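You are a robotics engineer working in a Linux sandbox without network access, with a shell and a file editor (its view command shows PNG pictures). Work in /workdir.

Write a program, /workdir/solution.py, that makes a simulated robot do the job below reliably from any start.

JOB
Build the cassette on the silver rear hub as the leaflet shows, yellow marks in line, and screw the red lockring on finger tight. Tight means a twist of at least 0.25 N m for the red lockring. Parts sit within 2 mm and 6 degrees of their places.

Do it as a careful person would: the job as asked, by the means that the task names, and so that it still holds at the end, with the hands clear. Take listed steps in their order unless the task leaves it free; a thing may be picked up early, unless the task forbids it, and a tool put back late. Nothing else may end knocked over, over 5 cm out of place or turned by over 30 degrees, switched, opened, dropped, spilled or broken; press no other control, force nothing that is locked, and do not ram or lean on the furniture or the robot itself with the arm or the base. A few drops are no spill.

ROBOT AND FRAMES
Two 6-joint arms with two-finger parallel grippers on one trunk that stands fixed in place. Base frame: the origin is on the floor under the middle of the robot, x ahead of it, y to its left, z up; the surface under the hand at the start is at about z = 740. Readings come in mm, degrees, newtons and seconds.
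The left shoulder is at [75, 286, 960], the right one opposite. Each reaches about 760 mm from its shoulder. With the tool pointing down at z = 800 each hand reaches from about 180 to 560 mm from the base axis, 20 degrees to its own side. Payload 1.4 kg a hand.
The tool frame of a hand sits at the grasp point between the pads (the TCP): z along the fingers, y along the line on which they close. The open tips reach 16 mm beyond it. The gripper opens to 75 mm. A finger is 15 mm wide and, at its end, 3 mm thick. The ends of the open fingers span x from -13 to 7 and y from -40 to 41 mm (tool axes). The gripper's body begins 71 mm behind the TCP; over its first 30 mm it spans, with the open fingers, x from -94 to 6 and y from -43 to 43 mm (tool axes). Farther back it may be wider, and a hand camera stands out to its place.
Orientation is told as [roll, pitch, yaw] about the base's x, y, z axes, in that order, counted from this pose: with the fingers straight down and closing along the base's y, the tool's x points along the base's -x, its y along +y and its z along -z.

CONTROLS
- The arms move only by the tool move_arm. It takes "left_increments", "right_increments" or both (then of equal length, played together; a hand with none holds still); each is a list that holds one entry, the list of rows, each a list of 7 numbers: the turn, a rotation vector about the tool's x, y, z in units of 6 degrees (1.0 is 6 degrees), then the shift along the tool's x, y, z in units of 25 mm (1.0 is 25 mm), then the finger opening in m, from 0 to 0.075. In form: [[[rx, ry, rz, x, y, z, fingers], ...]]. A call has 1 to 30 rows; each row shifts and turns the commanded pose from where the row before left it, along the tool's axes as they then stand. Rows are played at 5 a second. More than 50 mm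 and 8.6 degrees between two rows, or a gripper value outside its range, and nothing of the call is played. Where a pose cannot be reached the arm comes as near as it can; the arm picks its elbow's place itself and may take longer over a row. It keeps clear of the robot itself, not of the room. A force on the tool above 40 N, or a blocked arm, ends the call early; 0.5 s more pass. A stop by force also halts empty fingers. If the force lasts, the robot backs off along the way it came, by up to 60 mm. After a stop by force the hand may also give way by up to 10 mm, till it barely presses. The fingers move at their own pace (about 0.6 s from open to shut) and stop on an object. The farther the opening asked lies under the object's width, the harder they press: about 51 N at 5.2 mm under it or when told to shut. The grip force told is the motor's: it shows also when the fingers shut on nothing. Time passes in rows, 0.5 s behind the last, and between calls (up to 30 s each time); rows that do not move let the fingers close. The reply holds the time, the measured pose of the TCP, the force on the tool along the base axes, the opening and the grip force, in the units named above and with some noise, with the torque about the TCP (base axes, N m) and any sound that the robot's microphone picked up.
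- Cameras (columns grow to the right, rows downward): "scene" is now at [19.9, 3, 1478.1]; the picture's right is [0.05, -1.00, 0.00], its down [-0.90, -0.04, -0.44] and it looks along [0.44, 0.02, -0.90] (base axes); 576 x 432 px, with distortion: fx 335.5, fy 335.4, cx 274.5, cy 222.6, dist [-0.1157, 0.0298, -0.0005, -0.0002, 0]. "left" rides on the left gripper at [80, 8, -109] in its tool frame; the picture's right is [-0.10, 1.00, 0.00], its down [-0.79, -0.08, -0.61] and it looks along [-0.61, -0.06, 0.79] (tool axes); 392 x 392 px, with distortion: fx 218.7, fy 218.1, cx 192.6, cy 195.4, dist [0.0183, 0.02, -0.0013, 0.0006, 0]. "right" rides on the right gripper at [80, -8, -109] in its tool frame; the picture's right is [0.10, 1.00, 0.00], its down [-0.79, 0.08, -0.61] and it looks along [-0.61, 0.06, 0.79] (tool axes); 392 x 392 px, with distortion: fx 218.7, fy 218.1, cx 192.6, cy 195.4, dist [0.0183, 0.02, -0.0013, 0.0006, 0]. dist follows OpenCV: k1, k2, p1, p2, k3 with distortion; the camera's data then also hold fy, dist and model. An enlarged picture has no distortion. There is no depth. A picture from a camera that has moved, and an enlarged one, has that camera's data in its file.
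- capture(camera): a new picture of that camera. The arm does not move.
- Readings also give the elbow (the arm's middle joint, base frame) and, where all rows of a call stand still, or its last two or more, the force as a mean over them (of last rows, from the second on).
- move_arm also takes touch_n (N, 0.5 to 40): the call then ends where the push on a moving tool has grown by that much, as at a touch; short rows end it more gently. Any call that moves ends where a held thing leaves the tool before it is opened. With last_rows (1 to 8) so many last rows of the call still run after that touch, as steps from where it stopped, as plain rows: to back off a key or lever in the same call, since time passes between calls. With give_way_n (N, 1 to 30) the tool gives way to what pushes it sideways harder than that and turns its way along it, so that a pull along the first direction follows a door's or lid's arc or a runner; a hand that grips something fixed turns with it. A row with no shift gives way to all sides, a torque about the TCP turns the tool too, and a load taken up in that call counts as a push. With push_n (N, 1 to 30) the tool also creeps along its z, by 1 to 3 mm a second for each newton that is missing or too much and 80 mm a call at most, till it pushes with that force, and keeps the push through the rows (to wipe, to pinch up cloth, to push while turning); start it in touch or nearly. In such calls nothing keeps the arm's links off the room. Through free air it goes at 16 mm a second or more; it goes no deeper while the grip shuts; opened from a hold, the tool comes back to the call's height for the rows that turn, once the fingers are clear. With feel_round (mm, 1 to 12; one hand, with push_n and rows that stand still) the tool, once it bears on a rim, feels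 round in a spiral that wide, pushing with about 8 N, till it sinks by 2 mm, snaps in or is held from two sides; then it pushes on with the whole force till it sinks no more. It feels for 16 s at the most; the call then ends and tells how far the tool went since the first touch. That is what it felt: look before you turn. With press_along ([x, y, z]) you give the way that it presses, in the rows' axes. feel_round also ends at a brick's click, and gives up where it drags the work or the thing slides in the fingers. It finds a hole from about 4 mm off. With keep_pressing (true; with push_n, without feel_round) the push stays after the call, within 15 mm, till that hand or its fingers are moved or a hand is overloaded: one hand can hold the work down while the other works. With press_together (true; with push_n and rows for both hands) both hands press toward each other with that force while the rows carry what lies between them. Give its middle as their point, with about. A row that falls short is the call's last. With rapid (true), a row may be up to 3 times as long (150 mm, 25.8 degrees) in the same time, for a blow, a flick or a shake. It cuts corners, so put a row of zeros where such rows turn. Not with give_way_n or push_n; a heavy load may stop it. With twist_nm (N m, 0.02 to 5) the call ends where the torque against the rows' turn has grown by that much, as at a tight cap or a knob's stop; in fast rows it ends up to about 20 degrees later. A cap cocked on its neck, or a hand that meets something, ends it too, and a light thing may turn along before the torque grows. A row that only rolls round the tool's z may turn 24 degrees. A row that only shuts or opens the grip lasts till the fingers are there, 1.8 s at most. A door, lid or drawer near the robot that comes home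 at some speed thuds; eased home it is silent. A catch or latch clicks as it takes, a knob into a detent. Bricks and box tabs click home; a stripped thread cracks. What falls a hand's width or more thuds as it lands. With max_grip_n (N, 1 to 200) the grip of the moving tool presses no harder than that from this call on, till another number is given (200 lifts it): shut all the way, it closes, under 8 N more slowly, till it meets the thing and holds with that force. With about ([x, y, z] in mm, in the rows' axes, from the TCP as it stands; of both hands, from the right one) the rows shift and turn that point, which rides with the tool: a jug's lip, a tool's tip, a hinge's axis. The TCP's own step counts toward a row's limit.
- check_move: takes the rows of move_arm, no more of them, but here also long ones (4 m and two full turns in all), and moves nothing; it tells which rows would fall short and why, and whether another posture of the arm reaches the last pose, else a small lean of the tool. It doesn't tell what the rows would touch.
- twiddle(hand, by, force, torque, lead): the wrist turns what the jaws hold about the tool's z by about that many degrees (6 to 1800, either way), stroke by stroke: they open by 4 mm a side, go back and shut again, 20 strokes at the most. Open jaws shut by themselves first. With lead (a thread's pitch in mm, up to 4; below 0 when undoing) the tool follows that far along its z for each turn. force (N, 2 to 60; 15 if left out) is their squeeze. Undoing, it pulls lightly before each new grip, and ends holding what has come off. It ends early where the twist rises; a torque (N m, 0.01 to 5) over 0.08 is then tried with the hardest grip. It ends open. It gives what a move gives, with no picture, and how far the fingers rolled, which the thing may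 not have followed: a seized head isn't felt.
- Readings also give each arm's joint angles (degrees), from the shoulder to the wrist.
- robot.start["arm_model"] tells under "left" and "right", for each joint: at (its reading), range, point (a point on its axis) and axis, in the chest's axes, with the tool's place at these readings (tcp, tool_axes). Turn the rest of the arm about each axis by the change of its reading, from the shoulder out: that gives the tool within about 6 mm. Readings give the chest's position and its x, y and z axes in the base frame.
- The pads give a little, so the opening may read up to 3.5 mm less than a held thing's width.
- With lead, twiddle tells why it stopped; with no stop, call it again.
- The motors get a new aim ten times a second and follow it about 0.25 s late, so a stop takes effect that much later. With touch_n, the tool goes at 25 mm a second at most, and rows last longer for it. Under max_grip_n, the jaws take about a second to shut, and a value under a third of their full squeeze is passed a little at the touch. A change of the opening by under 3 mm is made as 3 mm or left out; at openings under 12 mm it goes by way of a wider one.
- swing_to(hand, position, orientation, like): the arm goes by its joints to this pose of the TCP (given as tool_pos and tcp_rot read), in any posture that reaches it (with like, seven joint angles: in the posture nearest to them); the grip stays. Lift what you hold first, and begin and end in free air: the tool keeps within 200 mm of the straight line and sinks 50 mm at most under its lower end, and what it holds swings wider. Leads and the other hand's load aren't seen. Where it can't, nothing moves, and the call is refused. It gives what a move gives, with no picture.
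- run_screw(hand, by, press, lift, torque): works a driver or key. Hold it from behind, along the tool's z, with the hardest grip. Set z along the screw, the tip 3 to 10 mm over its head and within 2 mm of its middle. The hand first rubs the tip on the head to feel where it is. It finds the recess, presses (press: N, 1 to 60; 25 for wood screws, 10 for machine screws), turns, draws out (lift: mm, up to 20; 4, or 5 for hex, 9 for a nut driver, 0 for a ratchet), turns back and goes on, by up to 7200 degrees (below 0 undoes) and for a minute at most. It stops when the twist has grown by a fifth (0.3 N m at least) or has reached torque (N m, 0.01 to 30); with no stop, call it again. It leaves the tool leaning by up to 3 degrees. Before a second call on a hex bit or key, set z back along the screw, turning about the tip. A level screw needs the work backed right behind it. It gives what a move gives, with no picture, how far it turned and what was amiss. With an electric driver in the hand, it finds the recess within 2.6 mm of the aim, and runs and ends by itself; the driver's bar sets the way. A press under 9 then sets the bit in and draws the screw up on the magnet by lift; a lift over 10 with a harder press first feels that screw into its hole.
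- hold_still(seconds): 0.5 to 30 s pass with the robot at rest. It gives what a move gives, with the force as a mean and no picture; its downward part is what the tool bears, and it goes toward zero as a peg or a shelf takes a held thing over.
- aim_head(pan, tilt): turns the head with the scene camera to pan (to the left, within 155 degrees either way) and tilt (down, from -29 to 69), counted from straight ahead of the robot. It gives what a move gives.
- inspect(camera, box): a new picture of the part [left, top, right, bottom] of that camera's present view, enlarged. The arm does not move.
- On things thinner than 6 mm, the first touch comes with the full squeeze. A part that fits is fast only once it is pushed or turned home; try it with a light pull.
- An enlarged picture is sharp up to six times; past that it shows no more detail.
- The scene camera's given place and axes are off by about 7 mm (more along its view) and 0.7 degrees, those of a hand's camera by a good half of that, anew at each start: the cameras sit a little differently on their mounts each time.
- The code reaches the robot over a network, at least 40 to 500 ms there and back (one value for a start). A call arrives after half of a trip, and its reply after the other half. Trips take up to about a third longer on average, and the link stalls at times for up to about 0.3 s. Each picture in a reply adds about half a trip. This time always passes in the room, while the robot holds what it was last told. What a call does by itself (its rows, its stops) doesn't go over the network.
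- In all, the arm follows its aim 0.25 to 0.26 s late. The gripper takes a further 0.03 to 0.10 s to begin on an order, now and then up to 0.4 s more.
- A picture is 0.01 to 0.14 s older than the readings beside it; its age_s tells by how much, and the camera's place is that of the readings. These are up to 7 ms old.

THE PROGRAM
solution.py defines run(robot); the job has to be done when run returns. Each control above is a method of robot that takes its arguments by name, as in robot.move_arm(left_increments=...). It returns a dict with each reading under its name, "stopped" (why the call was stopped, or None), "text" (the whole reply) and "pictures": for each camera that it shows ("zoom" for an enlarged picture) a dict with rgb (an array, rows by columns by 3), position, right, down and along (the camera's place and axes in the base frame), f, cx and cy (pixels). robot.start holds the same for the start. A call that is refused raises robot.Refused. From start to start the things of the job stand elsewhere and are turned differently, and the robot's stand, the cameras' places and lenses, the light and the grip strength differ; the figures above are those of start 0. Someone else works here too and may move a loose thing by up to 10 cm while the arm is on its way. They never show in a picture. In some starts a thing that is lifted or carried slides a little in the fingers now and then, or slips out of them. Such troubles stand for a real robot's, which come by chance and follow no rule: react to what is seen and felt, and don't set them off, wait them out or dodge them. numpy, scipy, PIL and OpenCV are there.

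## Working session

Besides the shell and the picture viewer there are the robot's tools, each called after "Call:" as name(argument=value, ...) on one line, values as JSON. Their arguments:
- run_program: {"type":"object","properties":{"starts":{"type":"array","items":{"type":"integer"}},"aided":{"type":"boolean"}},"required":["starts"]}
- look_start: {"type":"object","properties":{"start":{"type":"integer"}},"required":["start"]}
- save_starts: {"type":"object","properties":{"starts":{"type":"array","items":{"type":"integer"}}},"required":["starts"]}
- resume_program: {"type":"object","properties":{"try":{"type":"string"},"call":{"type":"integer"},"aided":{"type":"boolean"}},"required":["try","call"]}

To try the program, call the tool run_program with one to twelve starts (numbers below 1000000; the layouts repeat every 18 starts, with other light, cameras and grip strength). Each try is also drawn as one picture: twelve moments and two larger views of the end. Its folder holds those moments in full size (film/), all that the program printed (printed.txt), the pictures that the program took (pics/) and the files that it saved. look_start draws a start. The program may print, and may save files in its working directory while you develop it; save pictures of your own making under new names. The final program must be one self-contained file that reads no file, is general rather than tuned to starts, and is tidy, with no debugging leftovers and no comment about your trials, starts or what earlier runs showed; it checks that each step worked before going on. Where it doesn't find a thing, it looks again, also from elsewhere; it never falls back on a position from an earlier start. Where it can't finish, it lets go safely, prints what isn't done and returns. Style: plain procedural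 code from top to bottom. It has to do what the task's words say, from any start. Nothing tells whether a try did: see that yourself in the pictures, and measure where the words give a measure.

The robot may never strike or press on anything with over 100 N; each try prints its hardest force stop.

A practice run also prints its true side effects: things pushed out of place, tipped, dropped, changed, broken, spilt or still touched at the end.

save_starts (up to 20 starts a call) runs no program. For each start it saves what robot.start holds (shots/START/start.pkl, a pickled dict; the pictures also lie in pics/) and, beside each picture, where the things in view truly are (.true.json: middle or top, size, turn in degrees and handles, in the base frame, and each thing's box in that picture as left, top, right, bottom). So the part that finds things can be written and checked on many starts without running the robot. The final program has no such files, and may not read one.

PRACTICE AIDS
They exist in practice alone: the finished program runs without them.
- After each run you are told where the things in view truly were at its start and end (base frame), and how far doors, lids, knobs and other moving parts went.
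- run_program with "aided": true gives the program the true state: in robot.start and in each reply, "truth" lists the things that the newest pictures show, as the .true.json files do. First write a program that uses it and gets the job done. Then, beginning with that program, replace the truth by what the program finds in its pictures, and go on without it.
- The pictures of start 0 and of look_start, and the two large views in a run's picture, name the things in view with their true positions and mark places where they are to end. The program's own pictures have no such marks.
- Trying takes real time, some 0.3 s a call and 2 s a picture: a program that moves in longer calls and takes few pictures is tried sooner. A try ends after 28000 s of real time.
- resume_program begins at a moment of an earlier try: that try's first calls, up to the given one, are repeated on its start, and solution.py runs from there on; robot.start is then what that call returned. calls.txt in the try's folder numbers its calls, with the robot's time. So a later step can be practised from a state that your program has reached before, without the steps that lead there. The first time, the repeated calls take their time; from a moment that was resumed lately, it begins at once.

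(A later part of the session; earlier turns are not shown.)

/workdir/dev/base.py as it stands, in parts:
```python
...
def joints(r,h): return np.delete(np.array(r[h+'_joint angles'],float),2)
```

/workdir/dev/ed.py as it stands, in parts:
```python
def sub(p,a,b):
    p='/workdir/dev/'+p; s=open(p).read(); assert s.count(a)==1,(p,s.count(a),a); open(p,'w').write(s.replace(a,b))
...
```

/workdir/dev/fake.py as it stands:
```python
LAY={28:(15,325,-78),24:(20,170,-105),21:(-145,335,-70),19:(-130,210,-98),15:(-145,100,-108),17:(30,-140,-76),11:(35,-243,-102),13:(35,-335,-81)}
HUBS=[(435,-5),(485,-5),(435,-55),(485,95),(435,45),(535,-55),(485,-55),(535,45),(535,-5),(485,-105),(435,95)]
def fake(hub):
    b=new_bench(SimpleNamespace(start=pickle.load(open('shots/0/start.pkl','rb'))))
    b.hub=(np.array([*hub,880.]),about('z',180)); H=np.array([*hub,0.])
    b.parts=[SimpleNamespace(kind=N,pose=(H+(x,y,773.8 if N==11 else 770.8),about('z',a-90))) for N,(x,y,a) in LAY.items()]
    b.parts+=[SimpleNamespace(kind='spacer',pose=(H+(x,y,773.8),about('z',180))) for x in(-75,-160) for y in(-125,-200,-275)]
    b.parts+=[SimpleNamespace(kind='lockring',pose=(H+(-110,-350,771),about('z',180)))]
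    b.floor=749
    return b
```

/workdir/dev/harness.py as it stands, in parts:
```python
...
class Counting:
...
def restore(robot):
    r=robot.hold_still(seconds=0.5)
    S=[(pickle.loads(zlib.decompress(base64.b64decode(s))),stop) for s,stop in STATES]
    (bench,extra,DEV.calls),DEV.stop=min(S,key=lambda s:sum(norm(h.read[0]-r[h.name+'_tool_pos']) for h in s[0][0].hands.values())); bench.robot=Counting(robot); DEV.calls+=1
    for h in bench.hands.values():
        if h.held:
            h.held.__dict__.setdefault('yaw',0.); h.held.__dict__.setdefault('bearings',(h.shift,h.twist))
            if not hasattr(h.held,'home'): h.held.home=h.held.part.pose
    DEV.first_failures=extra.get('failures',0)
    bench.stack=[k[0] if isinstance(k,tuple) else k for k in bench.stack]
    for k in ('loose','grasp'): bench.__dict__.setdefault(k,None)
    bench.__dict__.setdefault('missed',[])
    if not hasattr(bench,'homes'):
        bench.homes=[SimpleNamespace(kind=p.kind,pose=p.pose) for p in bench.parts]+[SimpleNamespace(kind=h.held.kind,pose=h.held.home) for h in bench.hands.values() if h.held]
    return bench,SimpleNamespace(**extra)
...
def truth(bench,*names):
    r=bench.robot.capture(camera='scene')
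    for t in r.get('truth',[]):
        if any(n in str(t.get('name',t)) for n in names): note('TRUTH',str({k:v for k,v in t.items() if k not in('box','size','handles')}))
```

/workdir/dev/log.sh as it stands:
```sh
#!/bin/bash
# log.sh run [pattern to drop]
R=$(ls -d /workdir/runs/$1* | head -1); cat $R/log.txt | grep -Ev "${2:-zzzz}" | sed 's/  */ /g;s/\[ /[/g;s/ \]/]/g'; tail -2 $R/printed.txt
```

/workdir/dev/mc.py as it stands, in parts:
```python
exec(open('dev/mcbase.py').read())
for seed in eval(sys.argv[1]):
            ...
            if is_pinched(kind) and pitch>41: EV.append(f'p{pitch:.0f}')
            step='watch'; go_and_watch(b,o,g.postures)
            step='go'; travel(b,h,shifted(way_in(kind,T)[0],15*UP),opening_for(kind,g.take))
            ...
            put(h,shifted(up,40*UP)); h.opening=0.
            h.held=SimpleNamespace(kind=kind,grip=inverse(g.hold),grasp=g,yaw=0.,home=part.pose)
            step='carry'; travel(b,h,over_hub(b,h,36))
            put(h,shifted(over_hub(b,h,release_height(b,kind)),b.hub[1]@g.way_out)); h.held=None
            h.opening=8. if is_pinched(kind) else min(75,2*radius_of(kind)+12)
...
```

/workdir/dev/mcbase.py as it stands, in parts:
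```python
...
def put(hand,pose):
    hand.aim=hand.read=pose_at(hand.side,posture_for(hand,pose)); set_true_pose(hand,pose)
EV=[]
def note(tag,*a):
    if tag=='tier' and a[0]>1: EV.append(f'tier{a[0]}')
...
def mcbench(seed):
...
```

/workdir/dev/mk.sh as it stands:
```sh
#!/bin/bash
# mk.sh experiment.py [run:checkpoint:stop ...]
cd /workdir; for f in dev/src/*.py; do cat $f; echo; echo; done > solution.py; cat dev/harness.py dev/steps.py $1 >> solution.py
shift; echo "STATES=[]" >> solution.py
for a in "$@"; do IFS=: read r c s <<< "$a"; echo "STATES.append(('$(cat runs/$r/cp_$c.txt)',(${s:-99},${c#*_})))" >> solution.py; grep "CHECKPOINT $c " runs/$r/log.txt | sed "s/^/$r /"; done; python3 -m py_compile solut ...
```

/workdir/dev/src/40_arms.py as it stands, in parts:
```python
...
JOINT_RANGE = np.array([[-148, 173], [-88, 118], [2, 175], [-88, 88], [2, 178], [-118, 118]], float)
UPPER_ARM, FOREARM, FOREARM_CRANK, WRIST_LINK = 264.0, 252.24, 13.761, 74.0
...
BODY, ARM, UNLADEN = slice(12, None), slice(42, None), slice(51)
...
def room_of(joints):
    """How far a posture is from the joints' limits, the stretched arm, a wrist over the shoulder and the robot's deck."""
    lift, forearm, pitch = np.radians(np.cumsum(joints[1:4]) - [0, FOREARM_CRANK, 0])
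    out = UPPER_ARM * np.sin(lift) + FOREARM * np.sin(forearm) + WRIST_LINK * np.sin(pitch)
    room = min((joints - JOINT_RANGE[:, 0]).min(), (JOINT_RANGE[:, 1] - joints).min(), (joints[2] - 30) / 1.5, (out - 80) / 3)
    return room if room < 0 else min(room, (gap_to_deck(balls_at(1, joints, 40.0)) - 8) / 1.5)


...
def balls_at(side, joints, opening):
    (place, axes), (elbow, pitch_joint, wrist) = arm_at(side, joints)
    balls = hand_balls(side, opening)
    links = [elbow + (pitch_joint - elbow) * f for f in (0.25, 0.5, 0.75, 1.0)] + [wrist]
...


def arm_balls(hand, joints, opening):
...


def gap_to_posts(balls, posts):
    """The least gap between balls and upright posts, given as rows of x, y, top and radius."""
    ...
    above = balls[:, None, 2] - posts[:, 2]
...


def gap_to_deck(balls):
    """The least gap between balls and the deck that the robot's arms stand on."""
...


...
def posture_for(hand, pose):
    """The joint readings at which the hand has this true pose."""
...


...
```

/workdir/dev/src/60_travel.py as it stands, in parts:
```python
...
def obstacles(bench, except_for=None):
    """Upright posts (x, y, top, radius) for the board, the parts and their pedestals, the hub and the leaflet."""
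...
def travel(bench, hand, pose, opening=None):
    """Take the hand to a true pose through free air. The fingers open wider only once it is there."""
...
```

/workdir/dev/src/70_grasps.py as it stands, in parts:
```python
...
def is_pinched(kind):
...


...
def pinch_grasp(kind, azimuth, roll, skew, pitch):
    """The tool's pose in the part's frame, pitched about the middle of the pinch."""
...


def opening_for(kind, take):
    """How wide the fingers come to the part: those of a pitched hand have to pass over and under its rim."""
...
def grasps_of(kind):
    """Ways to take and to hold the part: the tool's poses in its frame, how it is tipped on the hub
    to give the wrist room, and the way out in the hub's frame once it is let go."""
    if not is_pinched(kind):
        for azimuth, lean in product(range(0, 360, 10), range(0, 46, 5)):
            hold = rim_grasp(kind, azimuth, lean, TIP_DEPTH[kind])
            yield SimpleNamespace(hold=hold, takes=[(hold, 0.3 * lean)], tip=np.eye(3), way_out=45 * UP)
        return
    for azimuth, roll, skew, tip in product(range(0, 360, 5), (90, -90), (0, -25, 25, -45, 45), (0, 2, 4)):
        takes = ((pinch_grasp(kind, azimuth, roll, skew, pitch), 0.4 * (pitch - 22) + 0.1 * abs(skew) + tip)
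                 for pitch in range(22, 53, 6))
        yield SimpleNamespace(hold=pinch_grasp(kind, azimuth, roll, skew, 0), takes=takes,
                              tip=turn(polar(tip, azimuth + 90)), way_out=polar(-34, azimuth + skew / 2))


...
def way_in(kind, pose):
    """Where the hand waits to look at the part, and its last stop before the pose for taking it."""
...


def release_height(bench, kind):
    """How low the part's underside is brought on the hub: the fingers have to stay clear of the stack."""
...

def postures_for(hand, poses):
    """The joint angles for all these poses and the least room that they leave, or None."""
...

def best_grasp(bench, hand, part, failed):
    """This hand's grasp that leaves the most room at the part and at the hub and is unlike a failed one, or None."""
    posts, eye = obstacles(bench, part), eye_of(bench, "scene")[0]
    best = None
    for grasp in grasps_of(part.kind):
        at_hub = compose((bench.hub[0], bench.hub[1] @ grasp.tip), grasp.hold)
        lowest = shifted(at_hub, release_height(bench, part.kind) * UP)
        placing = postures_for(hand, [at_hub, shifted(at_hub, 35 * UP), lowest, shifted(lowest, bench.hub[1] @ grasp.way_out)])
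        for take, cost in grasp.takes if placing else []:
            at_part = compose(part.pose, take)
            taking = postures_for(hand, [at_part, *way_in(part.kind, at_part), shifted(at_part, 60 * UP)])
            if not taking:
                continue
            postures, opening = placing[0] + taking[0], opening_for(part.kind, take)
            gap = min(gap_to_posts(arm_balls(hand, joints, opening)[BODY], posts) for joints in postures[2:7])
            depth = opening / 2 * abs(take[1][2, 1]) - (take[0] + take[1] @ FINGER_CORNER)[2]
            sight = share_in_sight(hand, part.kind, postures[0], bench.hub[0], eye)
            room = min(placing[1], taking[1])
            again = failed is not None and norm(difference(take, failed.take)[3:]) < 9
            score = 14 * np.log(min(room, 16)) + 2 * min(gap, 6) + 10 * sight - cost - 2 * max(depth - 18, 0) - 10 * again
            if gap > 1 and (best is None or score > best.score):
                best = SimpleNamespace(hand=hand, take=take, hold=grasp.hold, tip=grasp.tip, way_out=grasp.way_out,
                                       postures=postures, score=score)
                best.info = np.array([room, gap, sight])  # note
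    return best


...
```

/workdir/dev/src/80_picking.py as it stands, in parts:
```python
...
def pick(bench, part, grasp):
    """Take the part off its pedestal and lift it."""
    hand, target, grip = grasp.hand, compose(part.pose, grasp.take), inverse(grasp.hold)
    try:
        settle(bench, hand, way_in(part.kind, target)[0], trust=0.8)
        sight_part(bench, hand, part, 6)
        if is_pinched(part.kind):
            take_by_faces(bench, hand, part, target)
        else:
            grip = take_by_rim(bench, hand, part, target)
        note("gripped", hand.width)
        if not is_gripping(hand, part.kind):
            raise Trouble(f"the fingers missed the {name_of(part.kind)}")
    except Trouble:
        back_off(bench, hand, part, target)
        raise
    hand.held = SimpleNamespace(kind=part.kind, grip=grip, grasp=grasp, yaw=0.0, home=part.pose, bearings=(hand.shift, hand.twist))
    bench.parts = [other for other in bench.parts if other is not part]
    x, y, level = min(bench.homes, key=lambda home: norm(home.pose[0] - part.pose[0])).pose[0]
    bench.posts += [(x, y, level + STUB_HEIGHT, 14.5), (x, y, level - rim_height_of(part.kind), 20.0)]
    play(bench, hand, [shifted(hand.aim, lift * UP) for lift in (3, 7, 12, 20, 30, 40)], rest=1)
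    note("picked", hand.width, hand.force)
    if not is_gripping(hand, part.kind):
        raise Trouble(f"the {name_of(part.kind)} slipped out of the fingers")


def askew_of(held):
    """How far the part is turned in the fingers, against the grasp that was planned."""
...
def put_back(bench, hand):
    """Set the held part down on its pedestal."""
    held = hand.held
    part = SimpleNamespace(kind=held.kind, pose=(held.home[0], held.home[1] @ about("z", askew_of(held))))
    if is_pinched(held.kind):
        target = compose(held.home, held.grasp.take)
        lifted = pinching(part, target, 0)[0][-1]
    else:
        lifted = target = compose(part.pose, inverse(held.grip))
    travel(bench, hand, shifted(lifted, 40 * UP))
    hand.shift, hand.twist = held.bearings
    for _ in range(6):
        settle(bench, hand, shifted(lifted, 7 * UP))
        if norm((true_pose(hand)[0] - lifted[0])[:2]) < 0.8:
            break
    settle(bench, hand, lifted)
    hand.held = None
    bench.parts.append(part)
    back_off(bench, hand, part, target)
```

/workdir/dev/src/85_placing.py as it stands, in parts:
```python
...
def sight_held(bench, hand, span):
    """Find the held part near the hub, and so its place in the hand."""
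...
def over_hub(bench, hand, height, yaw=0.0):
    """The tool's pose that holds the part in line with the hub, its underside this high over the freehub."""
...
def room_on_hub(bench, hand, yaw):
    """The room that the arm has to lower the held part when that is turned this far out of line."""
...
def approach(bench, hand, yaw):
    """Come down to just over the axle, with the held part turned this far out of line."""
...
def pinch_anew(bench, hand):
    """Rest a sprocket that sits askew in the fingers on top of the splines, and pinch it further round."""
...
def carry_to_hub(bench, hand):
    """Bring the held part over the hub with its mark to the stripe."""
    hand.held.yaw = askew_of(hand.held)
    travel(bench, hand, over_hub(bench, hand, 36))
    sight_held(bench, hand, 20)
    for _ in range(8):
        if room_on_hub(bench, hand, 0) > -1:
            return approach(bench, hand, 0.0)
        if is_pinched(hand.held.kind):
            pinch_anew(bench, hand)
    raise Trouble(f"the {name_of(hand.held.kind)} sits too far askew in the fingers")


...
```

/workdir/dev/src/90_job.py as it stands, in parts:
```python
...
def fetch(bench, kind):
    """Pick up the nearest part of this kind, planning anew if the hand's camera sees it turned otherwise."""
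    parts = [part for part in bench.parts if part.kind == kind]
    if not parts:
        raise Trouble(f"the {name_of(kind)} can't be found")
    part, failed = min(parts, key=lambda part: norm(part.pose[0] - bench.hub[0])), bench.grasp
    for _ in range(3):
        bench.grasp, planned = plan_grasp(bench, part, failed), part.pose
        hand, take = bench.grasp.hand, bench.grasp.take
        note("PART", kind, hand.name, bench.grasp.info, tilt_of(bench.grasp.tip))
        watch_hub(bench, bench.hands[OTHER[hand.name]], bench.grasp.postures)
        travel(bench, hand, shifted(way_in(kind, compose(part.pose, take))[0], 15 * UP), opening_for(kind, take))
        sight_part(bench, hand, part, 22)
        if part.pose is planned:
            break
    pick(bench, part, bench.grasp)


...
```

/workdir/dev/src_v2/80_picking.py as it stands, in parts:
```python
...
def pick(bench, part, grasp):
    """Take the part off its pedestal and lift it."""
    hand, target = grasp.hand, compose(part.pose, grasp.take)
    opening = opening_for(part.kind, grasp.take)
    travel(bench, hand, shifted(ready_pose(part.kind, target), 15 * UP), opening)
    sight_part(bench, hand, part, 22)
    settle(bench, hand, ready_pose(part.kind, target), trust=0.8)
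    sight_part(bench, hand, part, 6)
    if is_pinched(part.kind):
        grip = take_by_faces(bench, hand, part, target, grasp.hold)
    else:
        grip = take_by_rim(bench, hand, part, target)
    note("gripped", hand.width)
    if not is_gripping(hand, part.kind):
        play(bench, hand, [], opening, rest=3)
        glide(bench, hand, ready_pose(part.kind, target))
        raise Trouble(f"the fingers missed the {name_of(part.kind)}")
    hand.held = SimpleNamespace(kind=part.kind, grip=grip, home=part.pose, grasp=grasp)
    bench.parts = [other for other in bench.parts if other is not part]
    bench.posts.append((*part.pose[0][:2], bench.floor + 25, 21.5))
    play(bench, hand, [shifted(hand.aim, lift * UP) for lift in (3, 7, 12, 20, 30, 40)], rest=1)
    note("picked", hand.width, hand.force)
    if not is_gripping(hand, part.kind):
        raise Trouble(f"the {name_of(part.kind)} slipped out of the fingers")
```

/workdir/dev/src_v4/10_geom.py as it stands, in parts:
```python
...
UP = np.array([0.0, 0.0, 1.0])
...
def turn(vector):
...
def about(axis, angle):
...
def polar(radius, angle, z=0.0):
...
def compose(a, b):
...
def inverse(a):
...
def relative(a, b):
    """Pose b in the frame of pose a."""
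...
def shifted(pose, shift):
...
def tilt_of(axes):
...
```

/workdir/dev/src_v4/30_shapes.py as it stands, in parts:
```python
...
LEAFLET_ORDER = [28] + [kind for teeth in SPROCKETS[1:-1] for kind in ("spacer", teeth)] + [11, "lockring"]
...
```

```bash
cd /workdir; cat > dev/t25.py <<'E'
exec(open('dev/mcbase.py').read())
def why(joints):
    lift, forearm, pitch = np.radians(np.cumsum(joints[1:4]) - [0, FOREARM_CRANK, 0])
    out = UPPER_ARM * np.sin(lift) + FOREARM * np.sin(forearm) + WRIST_LINK * np.sin(pitch)
    v=np.r_[joints - JOINT_RANGE[:, 0],JOINT_RANGE[:, 1] - joints,(joints[2] - 30) / 1.5, (out - 80) / 3,(gap_to_deck(balls_at(1, joints, 40.0)) - 8) / 1.5]
    n=[f'J{i}lo' for i in range(1,7)]+[f'J{i}hi' for i in range(1,7)]+['str','out','deck']
    return f'{n[v.argmin()]}{v.min():.0f}'
for seed in eval(sys.argv[1]):
    b,hub,run=mcbench(seed); b.stack=LEAFLET_ORDER[:4]; b.parts=[p for p in b.parts if p.kind not in(28,24)]
    part=[p for p in b.parts if p.kind==21][0]; hand=b.hands['left']; posts=obstacles(b,part); R=[]
    print(seed,hub,hand.offsets,hand.base,b.hub[0])
    for az,roll,skew,tip in product(range(0,360,5),(90,-90),(0,-25,25,-45,45),(0,4)):
        hold=pinch_grasp(21,az,roll,skew,0); at=compose((b.hub[0],b.hub[1]@turn(polar(tip,az+90))),hold); low=shifted(at,release_height(b,21)*UP)
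        P=[posture_for(hand,p) for p in (at,shifted(at,35*UP),low,shifted(low,b.hub[1]@polar(-34,az+skew/2)))]; rp=[room_of(j) for j in P]
        if min(rp[:3])<0: continue
        for pitch in range(22,53,6):
            take=pinch_grasp(21,az,roll,skew,pitch); T=compose(part.pose,take)
            Q=[posture_for(hand,p) for p in (T,*way_in(21,T),shifted(T,60*UP))]; rq=[room_of(j) for j in Q]
            gap=min(gap_to_posts(arm_balls(hand,j,opening_for(21,take))[BODY],posts) for j in (P[2:]+Q[:3])) if rq[0]>-3 else 0
            R.append((min(rp[:3]+rq[:1]+[gap*4]),f'az{az} roll{roll} skew{skew} tip{tip} pitch{pitch} hub {[why(p) for p in P]} part {[why(q) for q in Q]} gap{gap:.0f}'.replace("'","") if rq[0]>0 else ''))
    for r in sorted(R,reverse=True)[:5]: print('   ',r[1])
E
python3 dev/t25.py 11,24,46,66
```

```text
11 (435, -5) [-0.34 -0.19  0.64  2.06  1.29 -0.58] [ 3.91 -0.52  7.8 ] [431.31   1.29 891.44]
    az85 roll-90 skew-25 tip4 pitch22 hub [J5lo6, J5lo6, J5lo6, J5lo3] part [deck6, J4hi8, J4hi12, deck7] gap8
    az85 roll-90 skew-25 tip0 pitch22 hub [J5lo5, J5lo5, J5lo5, J5lo1] part [deck6, J4hi8, J4hi12, deck7] gap8
    az85 roll-90 skew-25 tip4 pitch28 hub [J5lo6, J5lo6, J5lo6, J5lo3] part [deck4, J4hi16, deck17, deck9] gap9
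    az85 roll-90 skew-25 tip0 pitch28 hub [J5lo5, J5lo5, J5lo5, J5lo1] part [deck4, J4hi16, deck17, deck9] gap9
    az85 roll-90 skew0 tip4 pitch22 hub [J5lo6, J5lo6, J5lo6, J5lo2] part [deck3, J4hi9, J4hi13, deck4] gap8
24 (435, -55) [ 0.69 -0.19  0.23 -2.34 -0.9   1.85] [-11.82   1.99  -8.81] [429.12 -58.13 866.93]
    az90 roll-90 skew-45 tip4 pitch52 hub [J5lo19, J5lo19, J5lo19, J5lo15] part [deck1, deck4, deck-3, deck30] gap4
    az90 roll-90 skew-45 tip0 pitch52 hub [J5lo18, J5lo18, J5lo18, J5lo14] part [deck1, deck4, deck-3, deck30] gap4
    az180 roll90 skew45 tip4 pitch52 hub [deck9, J5hi21, deck3, deck-10] part [deck1, deck-10, deck-7, J3hi19] gap40
    az200 roll90 skew45 tip4 pitch52 hub [J5hi3, J5hi3, J5hi3, str-4] part [deck1, deck9, deck-1, deck33] gap26
    az200 roll90 skew45 tip0 pitch52 hub [J5hi1, J5hi1, J5hi1, J5hi-2] part [deck1, deck9, deck-1, deck33] gap26
46 (435, -55) [ 0.15 -0.36 -0.01 -0.66 -0.34 -0.65] [ -0.   -11.84  -0.11] [438.96 -67.86 884.49]
    az90 roll-90 skew-45 tip4 pitch52 hub [J5lo18, J5lo18, J5lo18, J5lo14] part [deck4, deck9, deck1, deck35] gap4
    az90 roll-90 skew-45 tip0 pitch52 hub [J5lo18, J5lo18, J5lo18, J5lo14] part [deck4, deck9, deck1, deck35] gap4
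    az85 roll-90 skew-25 tip4 pitch52 hub [J5lo13, J5lo13, J5lo13, J5lo9] part [deck2, deck9, deck-0, deck34] gap6
    az85 roll-90 skew-25 tip0 pitch52 hub [J5lo12, J5lo12, J5lo12, J5lo8] part [deck2, deck9, deck-0, deck34] gap6
    az95 roll-90 skew-45 tip4 pitch52 hub [J5lo23, J5lo23, J5lo23, J5lo19] part [deck0, deck7, deck-3, deck34] gap16
66 (435, -5) [ 0.91 -0.54 -0.68  1.94  1.51 -0.91] [ 15.69  -1.75 -10.75] [442.35  -7.21 873.17]
    az80 roll-90 skew0 tip4 pitch22 hub [J5lo2, J5lo2, J5lo2, J5lo1] part [deck2, J4hi7, J4hi10, deck4] gap8
    
    
    
    
```

```bash
cd /workdir/dev; python3 - <<'E'
from ed import *
sub('src/70_grasps.py','''    to give the wrist room, and the way out in the hub's frame once it is let go."""''','''    to give the wrist room, and the way out in the hub's frame once it is let go. A sprocket that can
    only be taken askew of that hold is pinched anew on the hub."""''')
sub('src/70_grasps.py','takes=[(hold, 0.3 * lean)]','takes=[(hold, 0, 0.3 * lean)]')
sub('src/70_grasps.py','''        takes = ((pinch_grasp(kind, azimuth, roll, skew, pitch), 0.4 * (pitch - 22) + 0.1 * abs(skew) + tip)
                 for pitch in range(22, 53, 6))
''','''        takes = ((pinch_grasp(kind, azimuth - askew, roll, skew, pitch), askew,
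                  0.4 * (pitch - 22) + 0.1 * abs(skew) + tip + 1.2 * abs(askew))
                 for askew, pitch in product((0, -18, 18), range(22, 53, 6)))
''')
sub('src/70_grasps.py','''        for take, cost in grasp.takes if placing else []:
            at_part = compose(part.pose, take)
            taking = postures_for(hand, [at_part, *way_in(part.kind, at_part), shifted(at_part, 60 * UP)])
            if not taking:
                continue
''','''        for take, askew, cost in grasp.takes if placing else []:
            at_part = compose(part.pose, take)
            promising = best is None or merit(placing[1], np.inf, 1) - cost > best.score
            taking = promising and postures_for(hand, [at_part, *way_in(part.kind, at_part), shifted(at_part, 60 * UP)])
            if not taking:
                continue
''')
sub('src/70_grasps.py','''            score = 14 * np.log(min(room, 16)) + 2 * min(gap, 6) + 10 * sight - cost - 2 * max(depth - 18, 0) - 10 * again
''','''            score = merit(room, gap, sight) - cost - 2 * max(depth - 18, 0) - 10 * again
''')
sub('src/70_grasps.py','''SimpleNamespace(hand=hand, take=take, hold=grasp.hold, tip=grasp.tip, way_out=grasp.way_out,
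                                       postures=postures, score=score)''','''SimpleNamespace(hand=hand, take=take, askew=askew, hold=grasp.hold, tip=grasp.tip,
                                       way_out=grasp.way_out, postures=postures, score=score)''')
sub('src/70_grasps.py','''def best_grasp(''','''def merit(room, gap, sight):
    return 14 * np.log(min(room, 16)) + 2 * min(gap, 6) + 10 * sight


def best_grasp(''')
sub('src/80_picking.py','''    hand, target, grip = grasp.hand, compose(part.pose, grasp.take), inverse(grasp.hold)
''','''    hand, target = grasp.hand, compose(part.pose, grasp.take)
    grip = relative(grasp.hold, (np.zeros(3), about("z", grasp.askew)))
''')
sub('src/80_picking.py','about("z", askew_of(held))))','about("z", askew_of(held) - held.grasp.askew)))')
sub('src/90_job.py','bench.grasp.info, tilt_of(bench.grasp.tip))','bench.grasp.info, tilt_of(bench.grasp.tip), bench.grasp.askew, np.degrees(np.arcsin(-take[1][2, 2])))')
sub('harness.py',"    bench.__dict__.setdefault('missed',[])\n","    bench.__dict__.setdefault('missed',[])\n    if bench.grasp: bench.grasp.__dict__.setdefault('askew',0)\n")
sub('mc.py',"grip=inverse(g.hold),grasp=g,yaw=0.,","grip=relative(g.hold,(np.zeros(3),about('z',g.askew))),grasp=g,yaw=g.askew,")
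sub('mc.py',"            step='watch';","            if g.askew: EV.append(f'askew{g.askew}')\n            step='watch';")
sub('mc.py',"            put(h,shifted(over_hub(b,h,release","            if g.askew: EV.append(f'r{room_on_hub(b,h,0):.0f}')\n            put(h,shifted(over_hub(b,h,release")
E
cd /workdir; export OMP_NUM_THREADS=1 OPENBLAS_NUM_THREADS=1; (timeout 560 python3 dev/mc.py "[s for s in range(0,45) if s%11 in (0,2,4,10)]" > /tmp/mc1.txt 2>&1 &); timeout 560 python3 dev/mc.py "[s for s in range(45,90) if s%11 in (0,2,4,10)]" > /tmp/mc2.txt 2>&1; sleep 15; cat /tmp/mc1.txt /tmp/mc2.txt | cut -c1-200
```

```text
0 (435, -5) start48 13 5/21:room6,tier2
2 (435, -55) start50 14 5/21:askew18,r3 9/17:tier2
4 (435, 45) start52 14 5/21:tier2 7/19:tier2
10 (435, 95) start61 11 
11 (435, -5) start62 12 5/21:askew18,r-1
13 (435, -55) start69 15 5/21:askew18,r2
15 (435, 45) start73 12 5/21:tier2
21 (435, 95) start78 12 
22 (435, -5) start79 13 5/21:askew18,r-1
24 (435, -55) start82 14 5/21:askew18,r1 9/17:tier2
26 (435, 45) start84 12 5/21:tier2
32 (435, 95) start49 14 1/28:tier2
33 (435, -5) start50 14 5/21:p52 6/spacer:tier2
35 (435, -55) start52 15 5/21:askew18,r-3 9/17:tier2 13/13:tier2
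37 (435, 45) start54 12 
43 (435, 95) start63 12 5/21:tier2
46 (435, -55) start73 13 5/21:askew18,r-0
48 (435, 45) start75 12 5/21:tier2
54 (435, 95) start80 11 5/21:tier2
55 (435, -5) start82 13 5/21:room3
57 (435, -55) start84 13 3/24:askew-18,r2 5/21:askew18,r-72 6/spacer:tier2
59 (435, 45) start87 13 
65 (435, 95) start51 13 1/28:tier2
66 (435, -5) start52 13 5/21:askew18,r-2
68 (435, -55) start54 13 5/21:askew18,r2
70 (435, 45) start59 11 5/21:tier2
76 (435, 95) start72 11 5/21:tier2
77 (435, -5) start73 14 5/21:askew18,r-0
79 (435, -55) start75 16 5/21:askew18,r3 9/17:tier2 14/11:tier2
81 (435, 45) start85 13 5/21:tier2
87 (435, 95) start83 13 1/28:tier2 5/21:tier2 10/spacer:tier2
88 (435, -5) start84 14 3/24:askew-18,r-5 5/21:room5,tier2
```

```bash
cd /workdir/dev; python3 - <<'E'
from ed import *
sub('src/85_placing.py','''        if room_on_hub(bench, hand, 0) > -1:
            return approach(bench, hand, 0.0)
        if is_pinched(hand.held.kind):
''','''        worth_a_new_grip = is_pinched(hand.held.kind) and abs(askew_of(hand.held)) > 8
        note("room", room_on_hub(bench, hand, 0), askew_of(hand.held))
        if room_on_hub(bench, hand, 0) > (3 if worth_a_new_grip else -1):
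            return approach(bench, hand, 0.0)
        if is_pinched(hand.held.kind):
''')
E
cat full.py; cat > e_askew.py <<'E'
_put_on=put_on
def put_on(bench,kind):
    _put_on(bench,kind)
    if len(bench.stack)==7: truth(bench,'twenty','nineteen'); raise SystemError
_g=grasps_of
def grasps_of(kind):
    for g in _g(kind):
        if is_pinched(kind) and kind!=21: g.takes=[t for t in g.takes if t[1]]
        yield g
_c=carry_to_hub
def carry_to_hub(bench,hand):
    if is_pinched(hand.held.kind) and hand.held.kind!=21 and abs(askew_of(hand.held))>8:
        hand.held.yaw = askew_of(hand.held); travel(bench, hand, over_hub(bench, hand, 36)); sight_held(bench, hand, 20)
        note('ANEW',askew_of(hand.held)); pinch_anew(bench,hand)
    _c(bench,hand)
_run=run
def run(robot):
    with suppress(SystemError): _run(Counting(robot))
E
cd ..; dev/mk.sh dev/e_askew.py
```

```text
TRIES=4
```

Call:
run_program(starts=[92,105,90,95,94,103], aided=true)

```text
start 92: the program ran to its end; ended at 760 s after 433 calls; force stops 0; side effects: none; picture: runs/047_start92/film.png
truly, at the start (base frame, mm): twenty-eight-tooth sprocket middle [450.0, 270.0, 770.0], turned -78.0 degrees; black spacer ring middle [275.0, -180.0, 772.0], turned -90.0 degrees; twenty-four-tooth sprocket middle [455.0, 115.0, 770.0], turned -105.0 degrees; black spacer ring middle [275.0, -255.0, 772.0], turned -90.0 degrees; twenty-one-tooth sprocket middle [290.0, 280.0, 770.0], turned -70.0 degrees; black spacer ring middle [275.0, -330.0, 772.0], turned -90.0 degrees; nineteen-tooth sprocket middle [305.0, 155.0, 770.0], turned -98.0 degrees; black spacer ring middle [360.0, -180.0, 772.0], turned -90.0 degrees; seventeen-tooth sprocket middle [465.0, -195.0, 770.0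], turned -76.0 degrees; black spacer ring middle [360.0, -255.0, 772.0], turned -90.0 degrees; fifteen-tooth sprocket middle [290.0, 45.0, 770.0], turned -108.0 degrees; black spacer ring middle [360.0, -330.0, 772.0], turned -90.0 degrees; thirteen-tooth sprocket middle [470.0, -390.0, 770.0], turned -81.0 degrees; eleven-tooth sprocket middle [470.0, -298.0, 771.0], turned -102.0 degrees; red lockring middle [325.0, -405.0, 766.0], turned -90.0 degrees; cassette job board middle [375.0, -55.0, 756.0], turned -90.0 degrees
truly, at the end (base frame, mm): twenty-eight-tooth sprocket middle [435.0, -55.0, 848.0], turned -90.0 degrees; black spacer ring middle [435.0, -55.0, 855.0], turned -88.0 degrees; twenty-four-tooth sprocket middle [435.0, -55.0, 853.0], turned -90.0 degrees; black spacer ring middle [275.0, -255.0, 772.0], turned -90.0 degrees; twenty-one-tooth sprocket middle [435.0, -55.0, 857.0], turned -90.0 degrees; black spacer ring middle [275.0, -330.0, 772.0], turned -90.0 degrees; nineteen-tooth sprocket middle [435.0, -55.0, 862.0], turned -90.0 degrees; black spacer ring middle [435.0, -55.0, 850.0], turned -88.0 degrees; seventeen-tooth sprocket middle [465.0, -195.0, 770.0], turned -76.0 degrees; black spacer ring middle [435.0, -55.0, 860.0], turned -88.0 degrees; fifteen-tooth sprocket middle [290.0, 45.0, 770.0], turned -108.0 degrees; black spacer ring middle [360.0, -330.0, 772.0], turned -90.0 degrees; thirteen-tooth sprocket middle [470.0, -390.0, 770.0], turned -81.0 degrees; eleven-tooth sprocket middle [470.0, -298.0, 771.0], turned -102.0 degrees; red lockring middle [325.0, -405.0, 766.0], turned -90.0 degrees; silver rear hub middle [435.0, -55.0, 819.0], turned -90.0 degrees

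start 105: the program ran to its end; ended at 688 s after 385 calls; force stops 0; side effects: none; picture: runs/047_start105/film.png
truly, at the start (base frame, mm): twenty-eight-tooth sprocket middle [450.0, 270.0, 770.0], turned -78.0 degrees; black spacer ring middle [275.0, -180.0, 772.0], turned -90.0 degrees; twenty-four-tooth sprocket middle [455.0, 115.0, 770.0], turned -105.0 degrees; black spacer ring middle [275.0, -255.0, 772.0], turned -90.0 degrees; twenty-one-tooth sprocket middle [290.0, 280.0, 770.0], turned -70.0 degrees; black spacer ring middle [275.0, -330.0, 772.0], turned -90.0 degrees; nineteen-tooth sprocket middle [305.0, 155.0, 770.0], turned -98.0 degrees; black spacer ring middle [360.0, -180.0, 772.0], turned -90.0 degrees; seventeen-tooth sprocket middle [465.0, -195.0, 770.0], turned -76.0 degrees; black spacer ring middle [360.0, -255.0, 772.0], turned -90.0 degrees; fifteen-tooth sprocket middle [290.0, 45.0, 770.0], turned -108.0 degrees; black spacer ring middle [360.0, -330.0, 772.0], turned -90.0 degrees; thirteen-tooth sprocket middle [470.0, -390.0, 770.0], turned -81.0 degrees; eleven-tooth sprocket middle [470.0, -298.0, 771.0], turned -102.0 degrees; red lockring middle [325.0, -405.0, 766.0], turned -90.0 degrees; cassette job board middle [375.0, -55.0, 756.0], turned -90.0 degrees
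truly, at the end (base frame, mm): twenty-eight-tooth sprocket middle [435.0, -55.0, 848.0], turned -90.0 degrees; black spacer ring middle [435.0, -55.0, 855.0], turned -89.0 degrees; twenty-four-tooth sprocket middle [435.0, -55.0, 853.0], turned -90.0 degrees; black spacer ring middle [275.0, -255.0, 772.0], turned -90.0 degrees; twenty-one-tooth sprocket middle [435.0, -55.0, 857.0], turned -90.0 degrees; black spacer ring middle [275.0, -330.0, 772.0], turned -90.0 degrees; nineteen-tooth sprocket middle [435.0, -55.0, 862.0], turned -90.0 degrees; black spacer ring middle [435.0, -55.0, 850.0], turned -88.0 degrees; seventeen-tooth sprocket middle [465.0, -195.0, 770.0], turned -76.0 degrees; black spacer ring middle [435.0, -55.0, 860.0], turned -88.0 degrees; fifteen-tooth sprocket middle [290.0, 45.0, 770.0], turned -108.0 degrees; black spacer ring middle [360.0, -330.0, 772.0], turned -90.0 degrees; thirteen-tooth sprocket middle [470.0, -390.0, 770.0], turned -81.0 degrees; eleven-tooth sprocket middle [470.0, -298.0, 771.0], turned -102.0 degrees; red lockring middle [325.0, -405.0, 766.0], turned -90.0 degrees; silver rear hub middle [435.0, -55.0, 819.0], turned -90.0 degrees

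start 90: the program ran to its end; ended at 762 s after 365 calls; force stops 0; side effects: none; picture: runs/047_start90/film.png
truly, at the start (base frame, mm): twenty-eight-tooth sprocket middle [450.0, 320.0, 770.0], turned -78.0 degrees; black spacer ring middle [275.0, -130.0, 772.0], turned -90.0 degrees; twenty-four-tooth sprocket middle [455.0, 165.0, 770.0], turned -105.0 degrees; black spacer ring middle [275.0, -205.0, 772.0], turned -90.0 degrees; twenty-one-tooth sprocket middle [290.0, 330.0, 770.0], turned -70.0 degrees; black spacer ring middle [275.0, -280.0, 772.0], turned -90.0 degrees; nineteen-tooth sprocket middle [305.0, 205.0, 770.0], turned -98.0 degrees; black spacer ring middle [360.0, -130.0, 772.0], turned -90.0 degrees; seventeen-tooth sprocket middle [465.0, -145.0, 770.0], turned -76.0 degrees; black spacer ring middle [360.0, -205.0, 772.0], turned -90.0 degrees; fifteen-tooth sprocket middle [290.0, 95.0, 770.0], turned -108.0 degrees; black spacer ring middle [360.0, -280.0, 772.0], turned -90.0 degrees; thirteen-tooth sprocket middle [470.0, -340.0, 770.0], turned -81.0 degrees; eleven-tooth sprocket middle [470.0, -248.0, 771.0], turned -102.0 degrees; red lockring middle [325.0, -355.0, 766.0], turned -90.0 degrees; cassette job board middle [375.0, -5.0, 756.0], turned -90.0 degrees
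truly, at the end (base frame, mm): twenty-eight-tooth sprocket middle [435.0, -5.0, 848.0], turned -90.0 degrees; black spacer ring middle [435.0, -5.0, 855.0], turned -89.0 degrees; twenty-four-tooth sprocket middle [435.0, -5.0, 853.0], turned -89.0 degrees; black spacer ring middle [275.0, -205.0, 772.0], turned -90.0 degrees; twenty-one-tooth sprocket middle [435.0, -5.0, 857.0], turned -90.0 degrees; black spacer ring middle [275.0, -280.0, 772.0], turned -90.0 degrees; nineteen-tooth sprocket middle [435.0, -5.0, 862.0], turned -90.0 degrees; black spacer ring middle [435.0, -5.0, 850.0], turned -90.0 degrees; seventeen-tooth sprocket middle [465.0, -145.0, 770.0], turned -76.0 degrees; black spacer ring middle [435.0, -5.0, 860.0], turned -90.0 degrees; fifteen-tooth sprocket middle [290.0, 95.0, 770.0], turned -108.0 degrees; black spacer ring middle [360.0, -280.0, 772.0], turned -90.0 degrees; thirteen-tooth sprocket middle [470.0, -340.0, 770.0], turned -81.0 degrees; eleven-tooth sprocket middle [470.0, -248.0, 771.0], turned -102.0 degrees; red lockring middle [325.0, -355.0, 766.0], turned -90.0 degrees; silver rear hub middle [435.0, -5.0, 819.0], turned -90.0 degrees

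start 95: the program ran to its end; ended at 1561 s after 801 calls; force stops 0; side effects: none; picture: runs/047_start95/film.png
truly, at the start (base frame, mm): twenty-eight-tooth sprocket middle [450.0, 320.0, 770.0], turned -78.0 degrees; black spacer ring middle [275.0, -130.0, 772.0], turned -90.0 degrees; twenty-four-tooth sprocket middle [455.0, 165.0, 770.0], turned -105.0 degrees; black spacer ring middle [275.0, -205.0, 772.0], turned -90.0 degrees; twenty-one-tooth sprocket middle [290.0, 330.0, 770.0], turned -70.0 degrees; black spacer ring middle [275.0, -280.0, 772.0], turned -90.0 degrees; nineteen-tooth sprocket middle [305.0, 205.0, 770.0], turned -98.0 degrees; black spacer ring middle [360.0, -130.0, 772.0], turned -90.0 degrees; seventeen-tooth sprocket middle [465.0, -145.0, 770.0], turned -76.0 degrees; black spacer ring middle [360.0, -205.0, 772.0], turned -90.0 degrees; fifteen-tooth sprocket middle [290.0, 95.0, 770.0], turned -108.0 degrees; black spacer ring middle [360.0, -280.0, 772.0], turned -90.0 degrees; thirteen-tooth sprocket middle [470.0, -340.0, 770.0], turned -81.0 degrees; eleven-tooth sprocket middle [470.0, -248.0, 771.0], turned -102.0 degrees; red lockring middle [325.0, -355.0, 766.0], turned -90.0 degrees; cassette job board middle [375.0, -5.0, 756.0], turned -90.0 degrees
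truly, at the end (base frame, mm): twenty-eight-tooth sprocket middle [435.0, -5.0, 848.0], turned -90.0 degrees; black spacer ring middle [435.0, -5.0, 855.0], turned -89.0 degrees; twenty-four-tooth sprocket middle [435.0, -5.0, 853.0], turned -89.0 degrees; black spacer ring middle [275.0, -205.0, 772.0], turned -90.0 degrees; twenty-one-tooth sprocket middle [440.0, -7.0, 878.0], turned -74.0 degrees; black spacer ring middle [275.0, -280.0, 772.0], turned -90.0 degrees; nineteen-tooth sprocket middle [305.0, 205.0, 770.0], turned -98.0 degrees; black spacer ring middle [435.0, -5.0, 850.0], turned -90.0 degrees; seventeen-tooth sprocket middle [465.0, -145.0, 770.0], turned -76.0 degrees; black spacer ring middle [360.0, -205.0, 772.0], turned -90.0 degrees; fifteen-tooth sprocket middle [290.0, 95.0, 770.0], turned -108.0 degrees; black spacer ring middle [360.0, -280.0, 772.0], turned -90.0 degrees; thirteen-tooth sprocket middle [470.0, -340.0, 770.0], turned -81.0 degrees; eleven-tooth sprocket middle [470.0, -248.0, 771.0], turned -102.0 degrees; red lockring middle [325.0, -355.0, 766.0], turned -90.0 degrees
Looking again, because the 21-tooth sprocket can't be made out in the hand.
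Looking again, because the 21-tooth sprocket can't be made out on the hub.
Looking again, because the 21-tooth sprocket can't be made out on the hub.
Looking again, because the 21-tooth sprocket can't be made out on the hub.
Stopped, because the 21-tooth sprocket can't be made out on the hub. Not done: putting on the 21-tooth sprocket, putting on the spacer, putting on the 19-tooth sprocket, putting on the spacer, putting on the 17-tooth sprocket, putting on the spacer, putting on the 15-tooth sprocket, putting on the spacer, putting on the 13-tooth sprocket, putting on the 11-tooth sprocket, putting on the lockring, tightening the lockring.

start 94: the program ran to its end; ended at 1385 s after 682 calls; force stops 0; side effects: none; picture: runs/047_start94/film.png
truly, at the start (base frame, mm): twenty-eight-tooth sprocket middle [450.0, 370.0, 770.0], turned -78.0 degrees; black spacer ring middle [275.0, -80.0, 772.0], turned -90.0 degrees; twenty-four-tooth sprocket middle [455.0, 215.0, 770.0], turned -105.0 degrees; black spacer ring middle [275.0, -155.0, 772.0], turned -90.0 degrees; twenty-one-tooth sprocket middle [290.0, 380.0, 770.0], turned -70.0 degrees; black spacer ring middle [275.0, -230.0, 772.0], turned -90.0 degrees; nineteen-tooth sprocket middle [305.0, 255.0, 770.0], turned -98.0 degrees; black spacer ring middle [360.0, -80.0, 772.0], turned -90.0 degrees; seventeen-tooth sprocket middle [465.0, -95.0, 770.0], turned -76.0 degrees; black spacer ring middle [360.0, -155.0, 772.0], turned -90.0 degrees; fifteen-tooth sprocket middle [290.0, 145.0, 770.0], turned -108.0 degrees; black spacer ring middle [360.0, -230.0, 772.0], turned -90.0 degrees; thirteen-tooth sprocket middle [470.0, -290.0, 770.0], turned -81.0 degrees; eleven-tooth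 sprocket middle [470.0, -198.0, 771.0], turned -102.0 degrees; red lockring middle [325.0, -305.0, 766.0], turned -90.0 degrees; silver rear hub middle [435.0, 45.0, 819.0], turned -90.0 degrees
truly, at the end (base frame, mm): twenty-eight-tooth sprocket middle [403.0, 25.0, 827.0], turned -29.0 degrees; black spacer ring middle [275.0, -80.0, 772.0], turned -90.0 degrees; twenty-four-tooth sprocket middle [455.0, 215.0, 770.0], turned -105.0 degrees; black spacer ring middle [275.0, -155.0, 772.0], turned -90.0 degrees; twenty-one-tooth sprocket middle [290.0, 380.0, 770.0], turned -70.0 degrees; black spacer ring middle [275.0, -230.0, 772.0], turned -90.0 degrees; nineteen-tooth sprocket middle [305.0, 255.0, 770.0], turned -98.0 degrees; black spacer ring middle [360.0, -80.0, 772.0], turned -90.0 degrees; seventeen-tooth sprocket middle [465.0, -95.0, 770.0], turned -76.0 degrees; black spacer ring middle [360.0, -155.0, 772.0], turned -90.0 degrees; fifteen-tooth sprocket middle [290.0, 145.0, 770.0], turned -108.0 degrees; black spacer ring middle [360.0, -230.0, 772.0], turned -90.0 degrees; thirteen-tooth sprocket middle [470.0, -290.0, 770.0], turned -81.0 degrees; eleven-tooth sprocket middle [470.0, -198.0, 771.0], turned -102.0 degrees; red lockring middle [325.0, -305.0, 766.0], turned -90.0 degrees
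Looking again, because the left arm was stopped in row 4 (left hand): the held thing left the tool; the commanded pose is now the measured one.
Looking again, because the 28-tooth sprocket can't be made out on the hub.
Looking again, because the 28-tooth sprocket can't be made out on the hub.
Looking again, because the 28-tooth sprocket can't be made out on the hub.
Stopped, because the 28-tooth sprocket can't be made out on the hub. Not done: putting on the 28-tooth sprocket, putting on the spacer, putting on the 24-tooth sprocket, putting on the spacer, putting on the 21-tooth sprocket, putting on the spacer, putting on the 19-tooth sprocket, putting on the spacer, putting on the 17-tooth sprocket, putting on the spacer, putting on the 15-tooth sprocket, putting on the spacer, putting on the 13-tooth sprocket, putting on the 11-tooth sprocket, putting on the lockring, tightening the lockring.

start 103: the program ran to its end; ended at 778 s after 358 calls; force stops 0; side effects: none; picture: runs/047_start103/film.png
truly, at the start (base frame, mm): twenty-eight-tooth sprocket middle [450.0, 420.0, 770.0], turned -78.0 degrees; black spacer ring middle [275.0, -30.0, 772.0], turned -90.0 degrees; twenty-four-tooth sprocket middle [455.0, 265.0, 770.0], turned -105.0 degrees; black spacer ring middle [275.0, -105.0, 772.0], turned -90.0 degrees; twenty-one-tooth sprocket middle [290.0, 430.0, 770.0], turned -70.0 degrees; black spacer ring middle [275.0, -180.0, 772.0], turned -90.0 degrees; nineteen-tooth sprocket middle [305.0, 305.0, 770.0], turned -98.0 degrees; black spacer ring middle [360.0, -30.0, 772.0], turned -90.0 degrees; seventeen-tooth sprocket middle [465.0, -45.0, 770.0], turned -76.0 degrees; black spacer ring middle [360.0, -105.0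, 772.0], turned -90.0 degrees; fifteen-tooth sprocket middle [290.0, 195.0, 770.0], turned -108.0 degrees; black spacer ring middle [360.0, -180.0, 772.0], turned -90.0 degrees; thirteen-tooth sprocket middle [470.0, -240.0, 770.0], turned -81.0 degrees; eleven-tooth sprocket middle [470.0, -148.0, 771.0], turned -102.0 degrees; red lockring middle [325.0, -255.0, 766.0], turned -90.0 degrees; silver rear hub middle [435.0, 95.0, 819.0], turned -90.0 degrees
truly, at the end (base frame, mm): twenty-eight-tooth sprocket middle [435.0, 95.0, 848.0], turned -90.0 degrees; black spacer ring middle [435.0, 95.0, 855.0], turned -89.0 degrees; twenty-four-tooth sprocket middle [435.0, 95.0, 853.0], turned -90.0 degrees; black spacer ring middle [275.0, -105.0, 772.0], turned -90.0 degrees; twenty-one-tooth sprocket middle [435.0, 95.0, 857.0], turned -90.0 degrees; black spacer ring middle [275.0, -180.0, 772.0], turned -90.0 degrees; nineteen-tooth sprocket middle [435.0, 95.0, 862.0], turned -90.0 degrees; black spacer ring middle [435.0, 95.0, 850.0], turned -91.0 degrees; seventeen-tooth sprocket middle [465.0, -45.0, 770.0], turned -76.0 degrees; black spacer ring middle [435.0, 95.0, 860.0], turned -90.0 degrees; fifteen-tooth sprocket middle [290.0, 195.0, 770.0], turned -108.0 degrees; black spacer ring middle [360.0, -180.0, 772.0], turned -90.0 degrees; thirteen-tooth sprocket middle [470.0, -240.0, 770.0], turned -81.0 degrees; eleven-tooth sprocket middle [470.0, -148.0, 771.0], turned -102.0 degrees; red lockring middle [325.0, -255.0, 766.0], turned -90.0 degrees; silver rear hub middle [435.0, 95.0, 819.0], turned -90.0 degrees
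```

```bash
cd /workdir; for s in 92 105 90 95 94 103; do echo == $s; dev/log.sh 047_start$s | grep -E "PART (2|19)|ANEW|room" | grep -v "room .* -\?[0-9]\.[0-9]*$" | cut -d']' -f2- | tr '\n' ';' | cut -c1-600; echo; done; dev/log.sh 047_start95 'found|TRUTH|hub scene|mark' | grep -B26 -m1 TROUBLE | cut -c1-120;  dev/log.sh 047_start94 'found|TRUTH|hub scene|mark' | grep -B22 -m1 TROUBLE | cut -c1-120
```

```text
== 92
 PART 28 left [16.7 6.4 0.9] 4.00 -18 22.00; ANEW -19.23; PART 24 left [14.1 6.2 0.9] 2.00 -18 34.00; ANEW -18.67; PART 21 left [11.3 14.5 0.9] 0.00 18 28.00; room 0.16 16.21; PART 19 left [15.7 8.4 0.9] 2.00 18 34.00; ANEW 17.62;

== 105
 PART 28 left [16.8 7.6 0.9] 2.00 -18 22.00; ANEW -17.90; PART 24 left [17.7 13. 0.9] 2.00 -18 40.00; ANEW -17.07; PART 21 left [15.7 16.5 0.9] 0.00 18 28.00; room 8.16 16.54; PART 19 left [14.8 6.3 0.9] 4.00 18 22.00; ANEW 16.88;

== 90
 PART 28 left [15.8 7.2 0.9] 4.00 -18 22.00; ANEW -19.07; PART 24 left [14.4 12.9 0.9] 4.00 -18 40.00; ANEW -18.87; PART 21 left [9.3 26.3 0.9] 0.00 18 34.00; room -67.96 20.00; PART 19 left [14.3 9.1 0.9] 2.00 18 34.00; ANEW 17.86;

== 95
 PART 28 left [16.5 6.3 0.9] 4.00 -18 22.00; ANEW -19.53; PART 24 left [12.3 12.9 0.9] 2.00 -18 40.00; ANEW -20.13; PART 21 left [13.1 20.8 0.8] 0.00 18 34.00; room -inf 35.22;

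== 94
 PART 28 left [12.8 7.3 0.9] 4.00 -18 22.00; ANEW -19.21;

== 103
 PART 28 left [11.2 7.8 0.9] 4.00 -18 22.00; ANEW -19.57; PART 24 left [13.1 13.3 0.9] 4.00 -18 40.00; ANEW -18.18; PART 21 left [14.3 16.2 0.9] 4.00 0 28.00; PART 19 left [13.6 15.2 0.9] 4.00 18 40.00; ANEW 20.89;

[480 500s] sight #119 0.90 [-0.4 0.1 -0.2 -0.1 0. -0.1]
[480 500s] close_in [-2.6 -2.6 -1.1 -0.5 0.6 0.1]
[482 504s] settled [0.1 -0. 1. -0.1 0.1 -0.1]
[484 504s] sight #120 0.90 [0.2 0.2 -0.1 0.1 0.1 0.1]
[484 504s] close_in [0.2 -0. -0.4 0.2 0. 0.2]
[486 509s] settled [-1.3 -0.7 -0.5 -0.1 0.1 -0.]
[488 509s] sight #121 0.93 [-0.5 0.1 -0.3 0. 0.1 -0.1]
[488 509s] close_in [0.6 0.3 0.3 0.1 0.1 -0.]
[490 513s] gripped 0.80
[492 515s] picked 0.80 [0. 0.5 -1.6]
[492 515s] tier 0
[500 524s] held #123 0.88 [7.4 -13.6 -1.1 0.4 0.5 17.2]
[500 524s] on hub [-5.7 12.6 35.] [-0.6 -0.6 17.1]
[500 524s] room -inf 35.22
[502 531s] settled [-0.2 0.5 -3.9 0.2 0.4 0.]
[506 531s] held #125 0.88 [-2.8 -2.3 -3.4 -0.1 0.1 -0.1]
[506 531s] on hub [2.9 1.7 11.7] [-0.1 -0.5 -0.1]
[508 536s] settled [-0.3 0.2 2.3 -0.1 -0.4 -0.1]
[512 536s] held #127 0.89 [-0.5 -0.3 0.3 -0.1 -0.1 0.]
[512 536s] on hub [0.8 0.1 5.5] [0.2 0.5 -0.1]
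[514 541s] lower -3 [-1.3 0.7 0.7] [0. 0. 0.1] [-0.8 0. -0.3]
[520 550s] settled [0.3 -1. 0.6 -0.1 0.1 0.1]
[522 554s] settled [0.2 -0.1 -0.7 0.1 0.2 -0.]
[524 557s] settled [0.4 -0.1 1.4 -0. -0.4 0.1]
[528 563s] lower 19 [-0.1 0.1 17.6] [0.2 -0.2 0.] [-0.3 0. -0.8]
[532 563s] held #129 0.22 [-19.3 -1.7 9. 0.1 2.6 0.2]
[532 563s] TROUBLE the 21-tooth sprocket can't be made out in the hand
[116 119s] held #15 0.82 [2.1 -2.3 2.8 -0.5 0.5 -1.2]
[116 119s] on hub [-1.6 0. 37.7] [0.2 -0.8 -0.9]
[116 119s] ANEW -19.21
[118 126s] settled [-1.8 0.9 -4.6 0.3 0.9 0.1]
[122 126s] held #17 0.79 [-0.5 -1.2 -0.4 0. 0.3 -0.2]
[122 126s] on hub [2.2 0.2 13.7] [-0.3 -1.2 -0.1]
[124 132s] settled [-0.6 -1. -0.9 0. 0.4 -0.]
[128 132s] held #19 0.84 [0.1 0.1 -0.4 0. -0.1 -0.]
[128 132s] on hub [0.6 0.8 1.6] [-0.1 -0.3 -0.1]
[130 138s] settled [-0.1 -0.2 -2.1 0.3 0.6 0.]
[134 138s] held #21 0.82 [-0.3 -0.2 0. -0.1 0.1 -0.1]
[134 138s] on hub [0.4 0.3 0.6] [-0.2 -0.7 -0.]
[136 144s] lower -3 [-0.1 0.1 -0.1] [0.1 0.5 -0.1] [-1.1 -0.6 -0.9]
[142 154s] settled [0.5 -0.4 3.6 -0.2 -0.7 -0.2]
[144 158s] settled [-0.6 -0.7 0.3 0. -0.6 -0.2]
[146 162s] settled [1.5 0.8 3.3 -0.3 -0.1 0.1]
[150 168s] lower 19 [-0.3 0.3 12.2] [-0.3 -0.7 0.4] [-0.7 0. -2.3]
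[154 168s] held #23 0.84 [-0. -2.5 3.5 0.6 0.3 0.1]
[154 168s] on hub [-0.3 2.9 15.7] [-0.8 -1. 0.6]
[154 168s] tier 0
[155 172s] STOPPED stopped in row 4 (left hand): the held thing left the tool; the commanded pose is now the measured on
[156 172s] STOPPED stopped in row 4 (left hand): the held thing left the tool; the commanded pose is now the measured on
[156 172s] TROUBLE the left arm was stopped in row 4 (left hand): the held thing left the tool; the commanded pose is no
```

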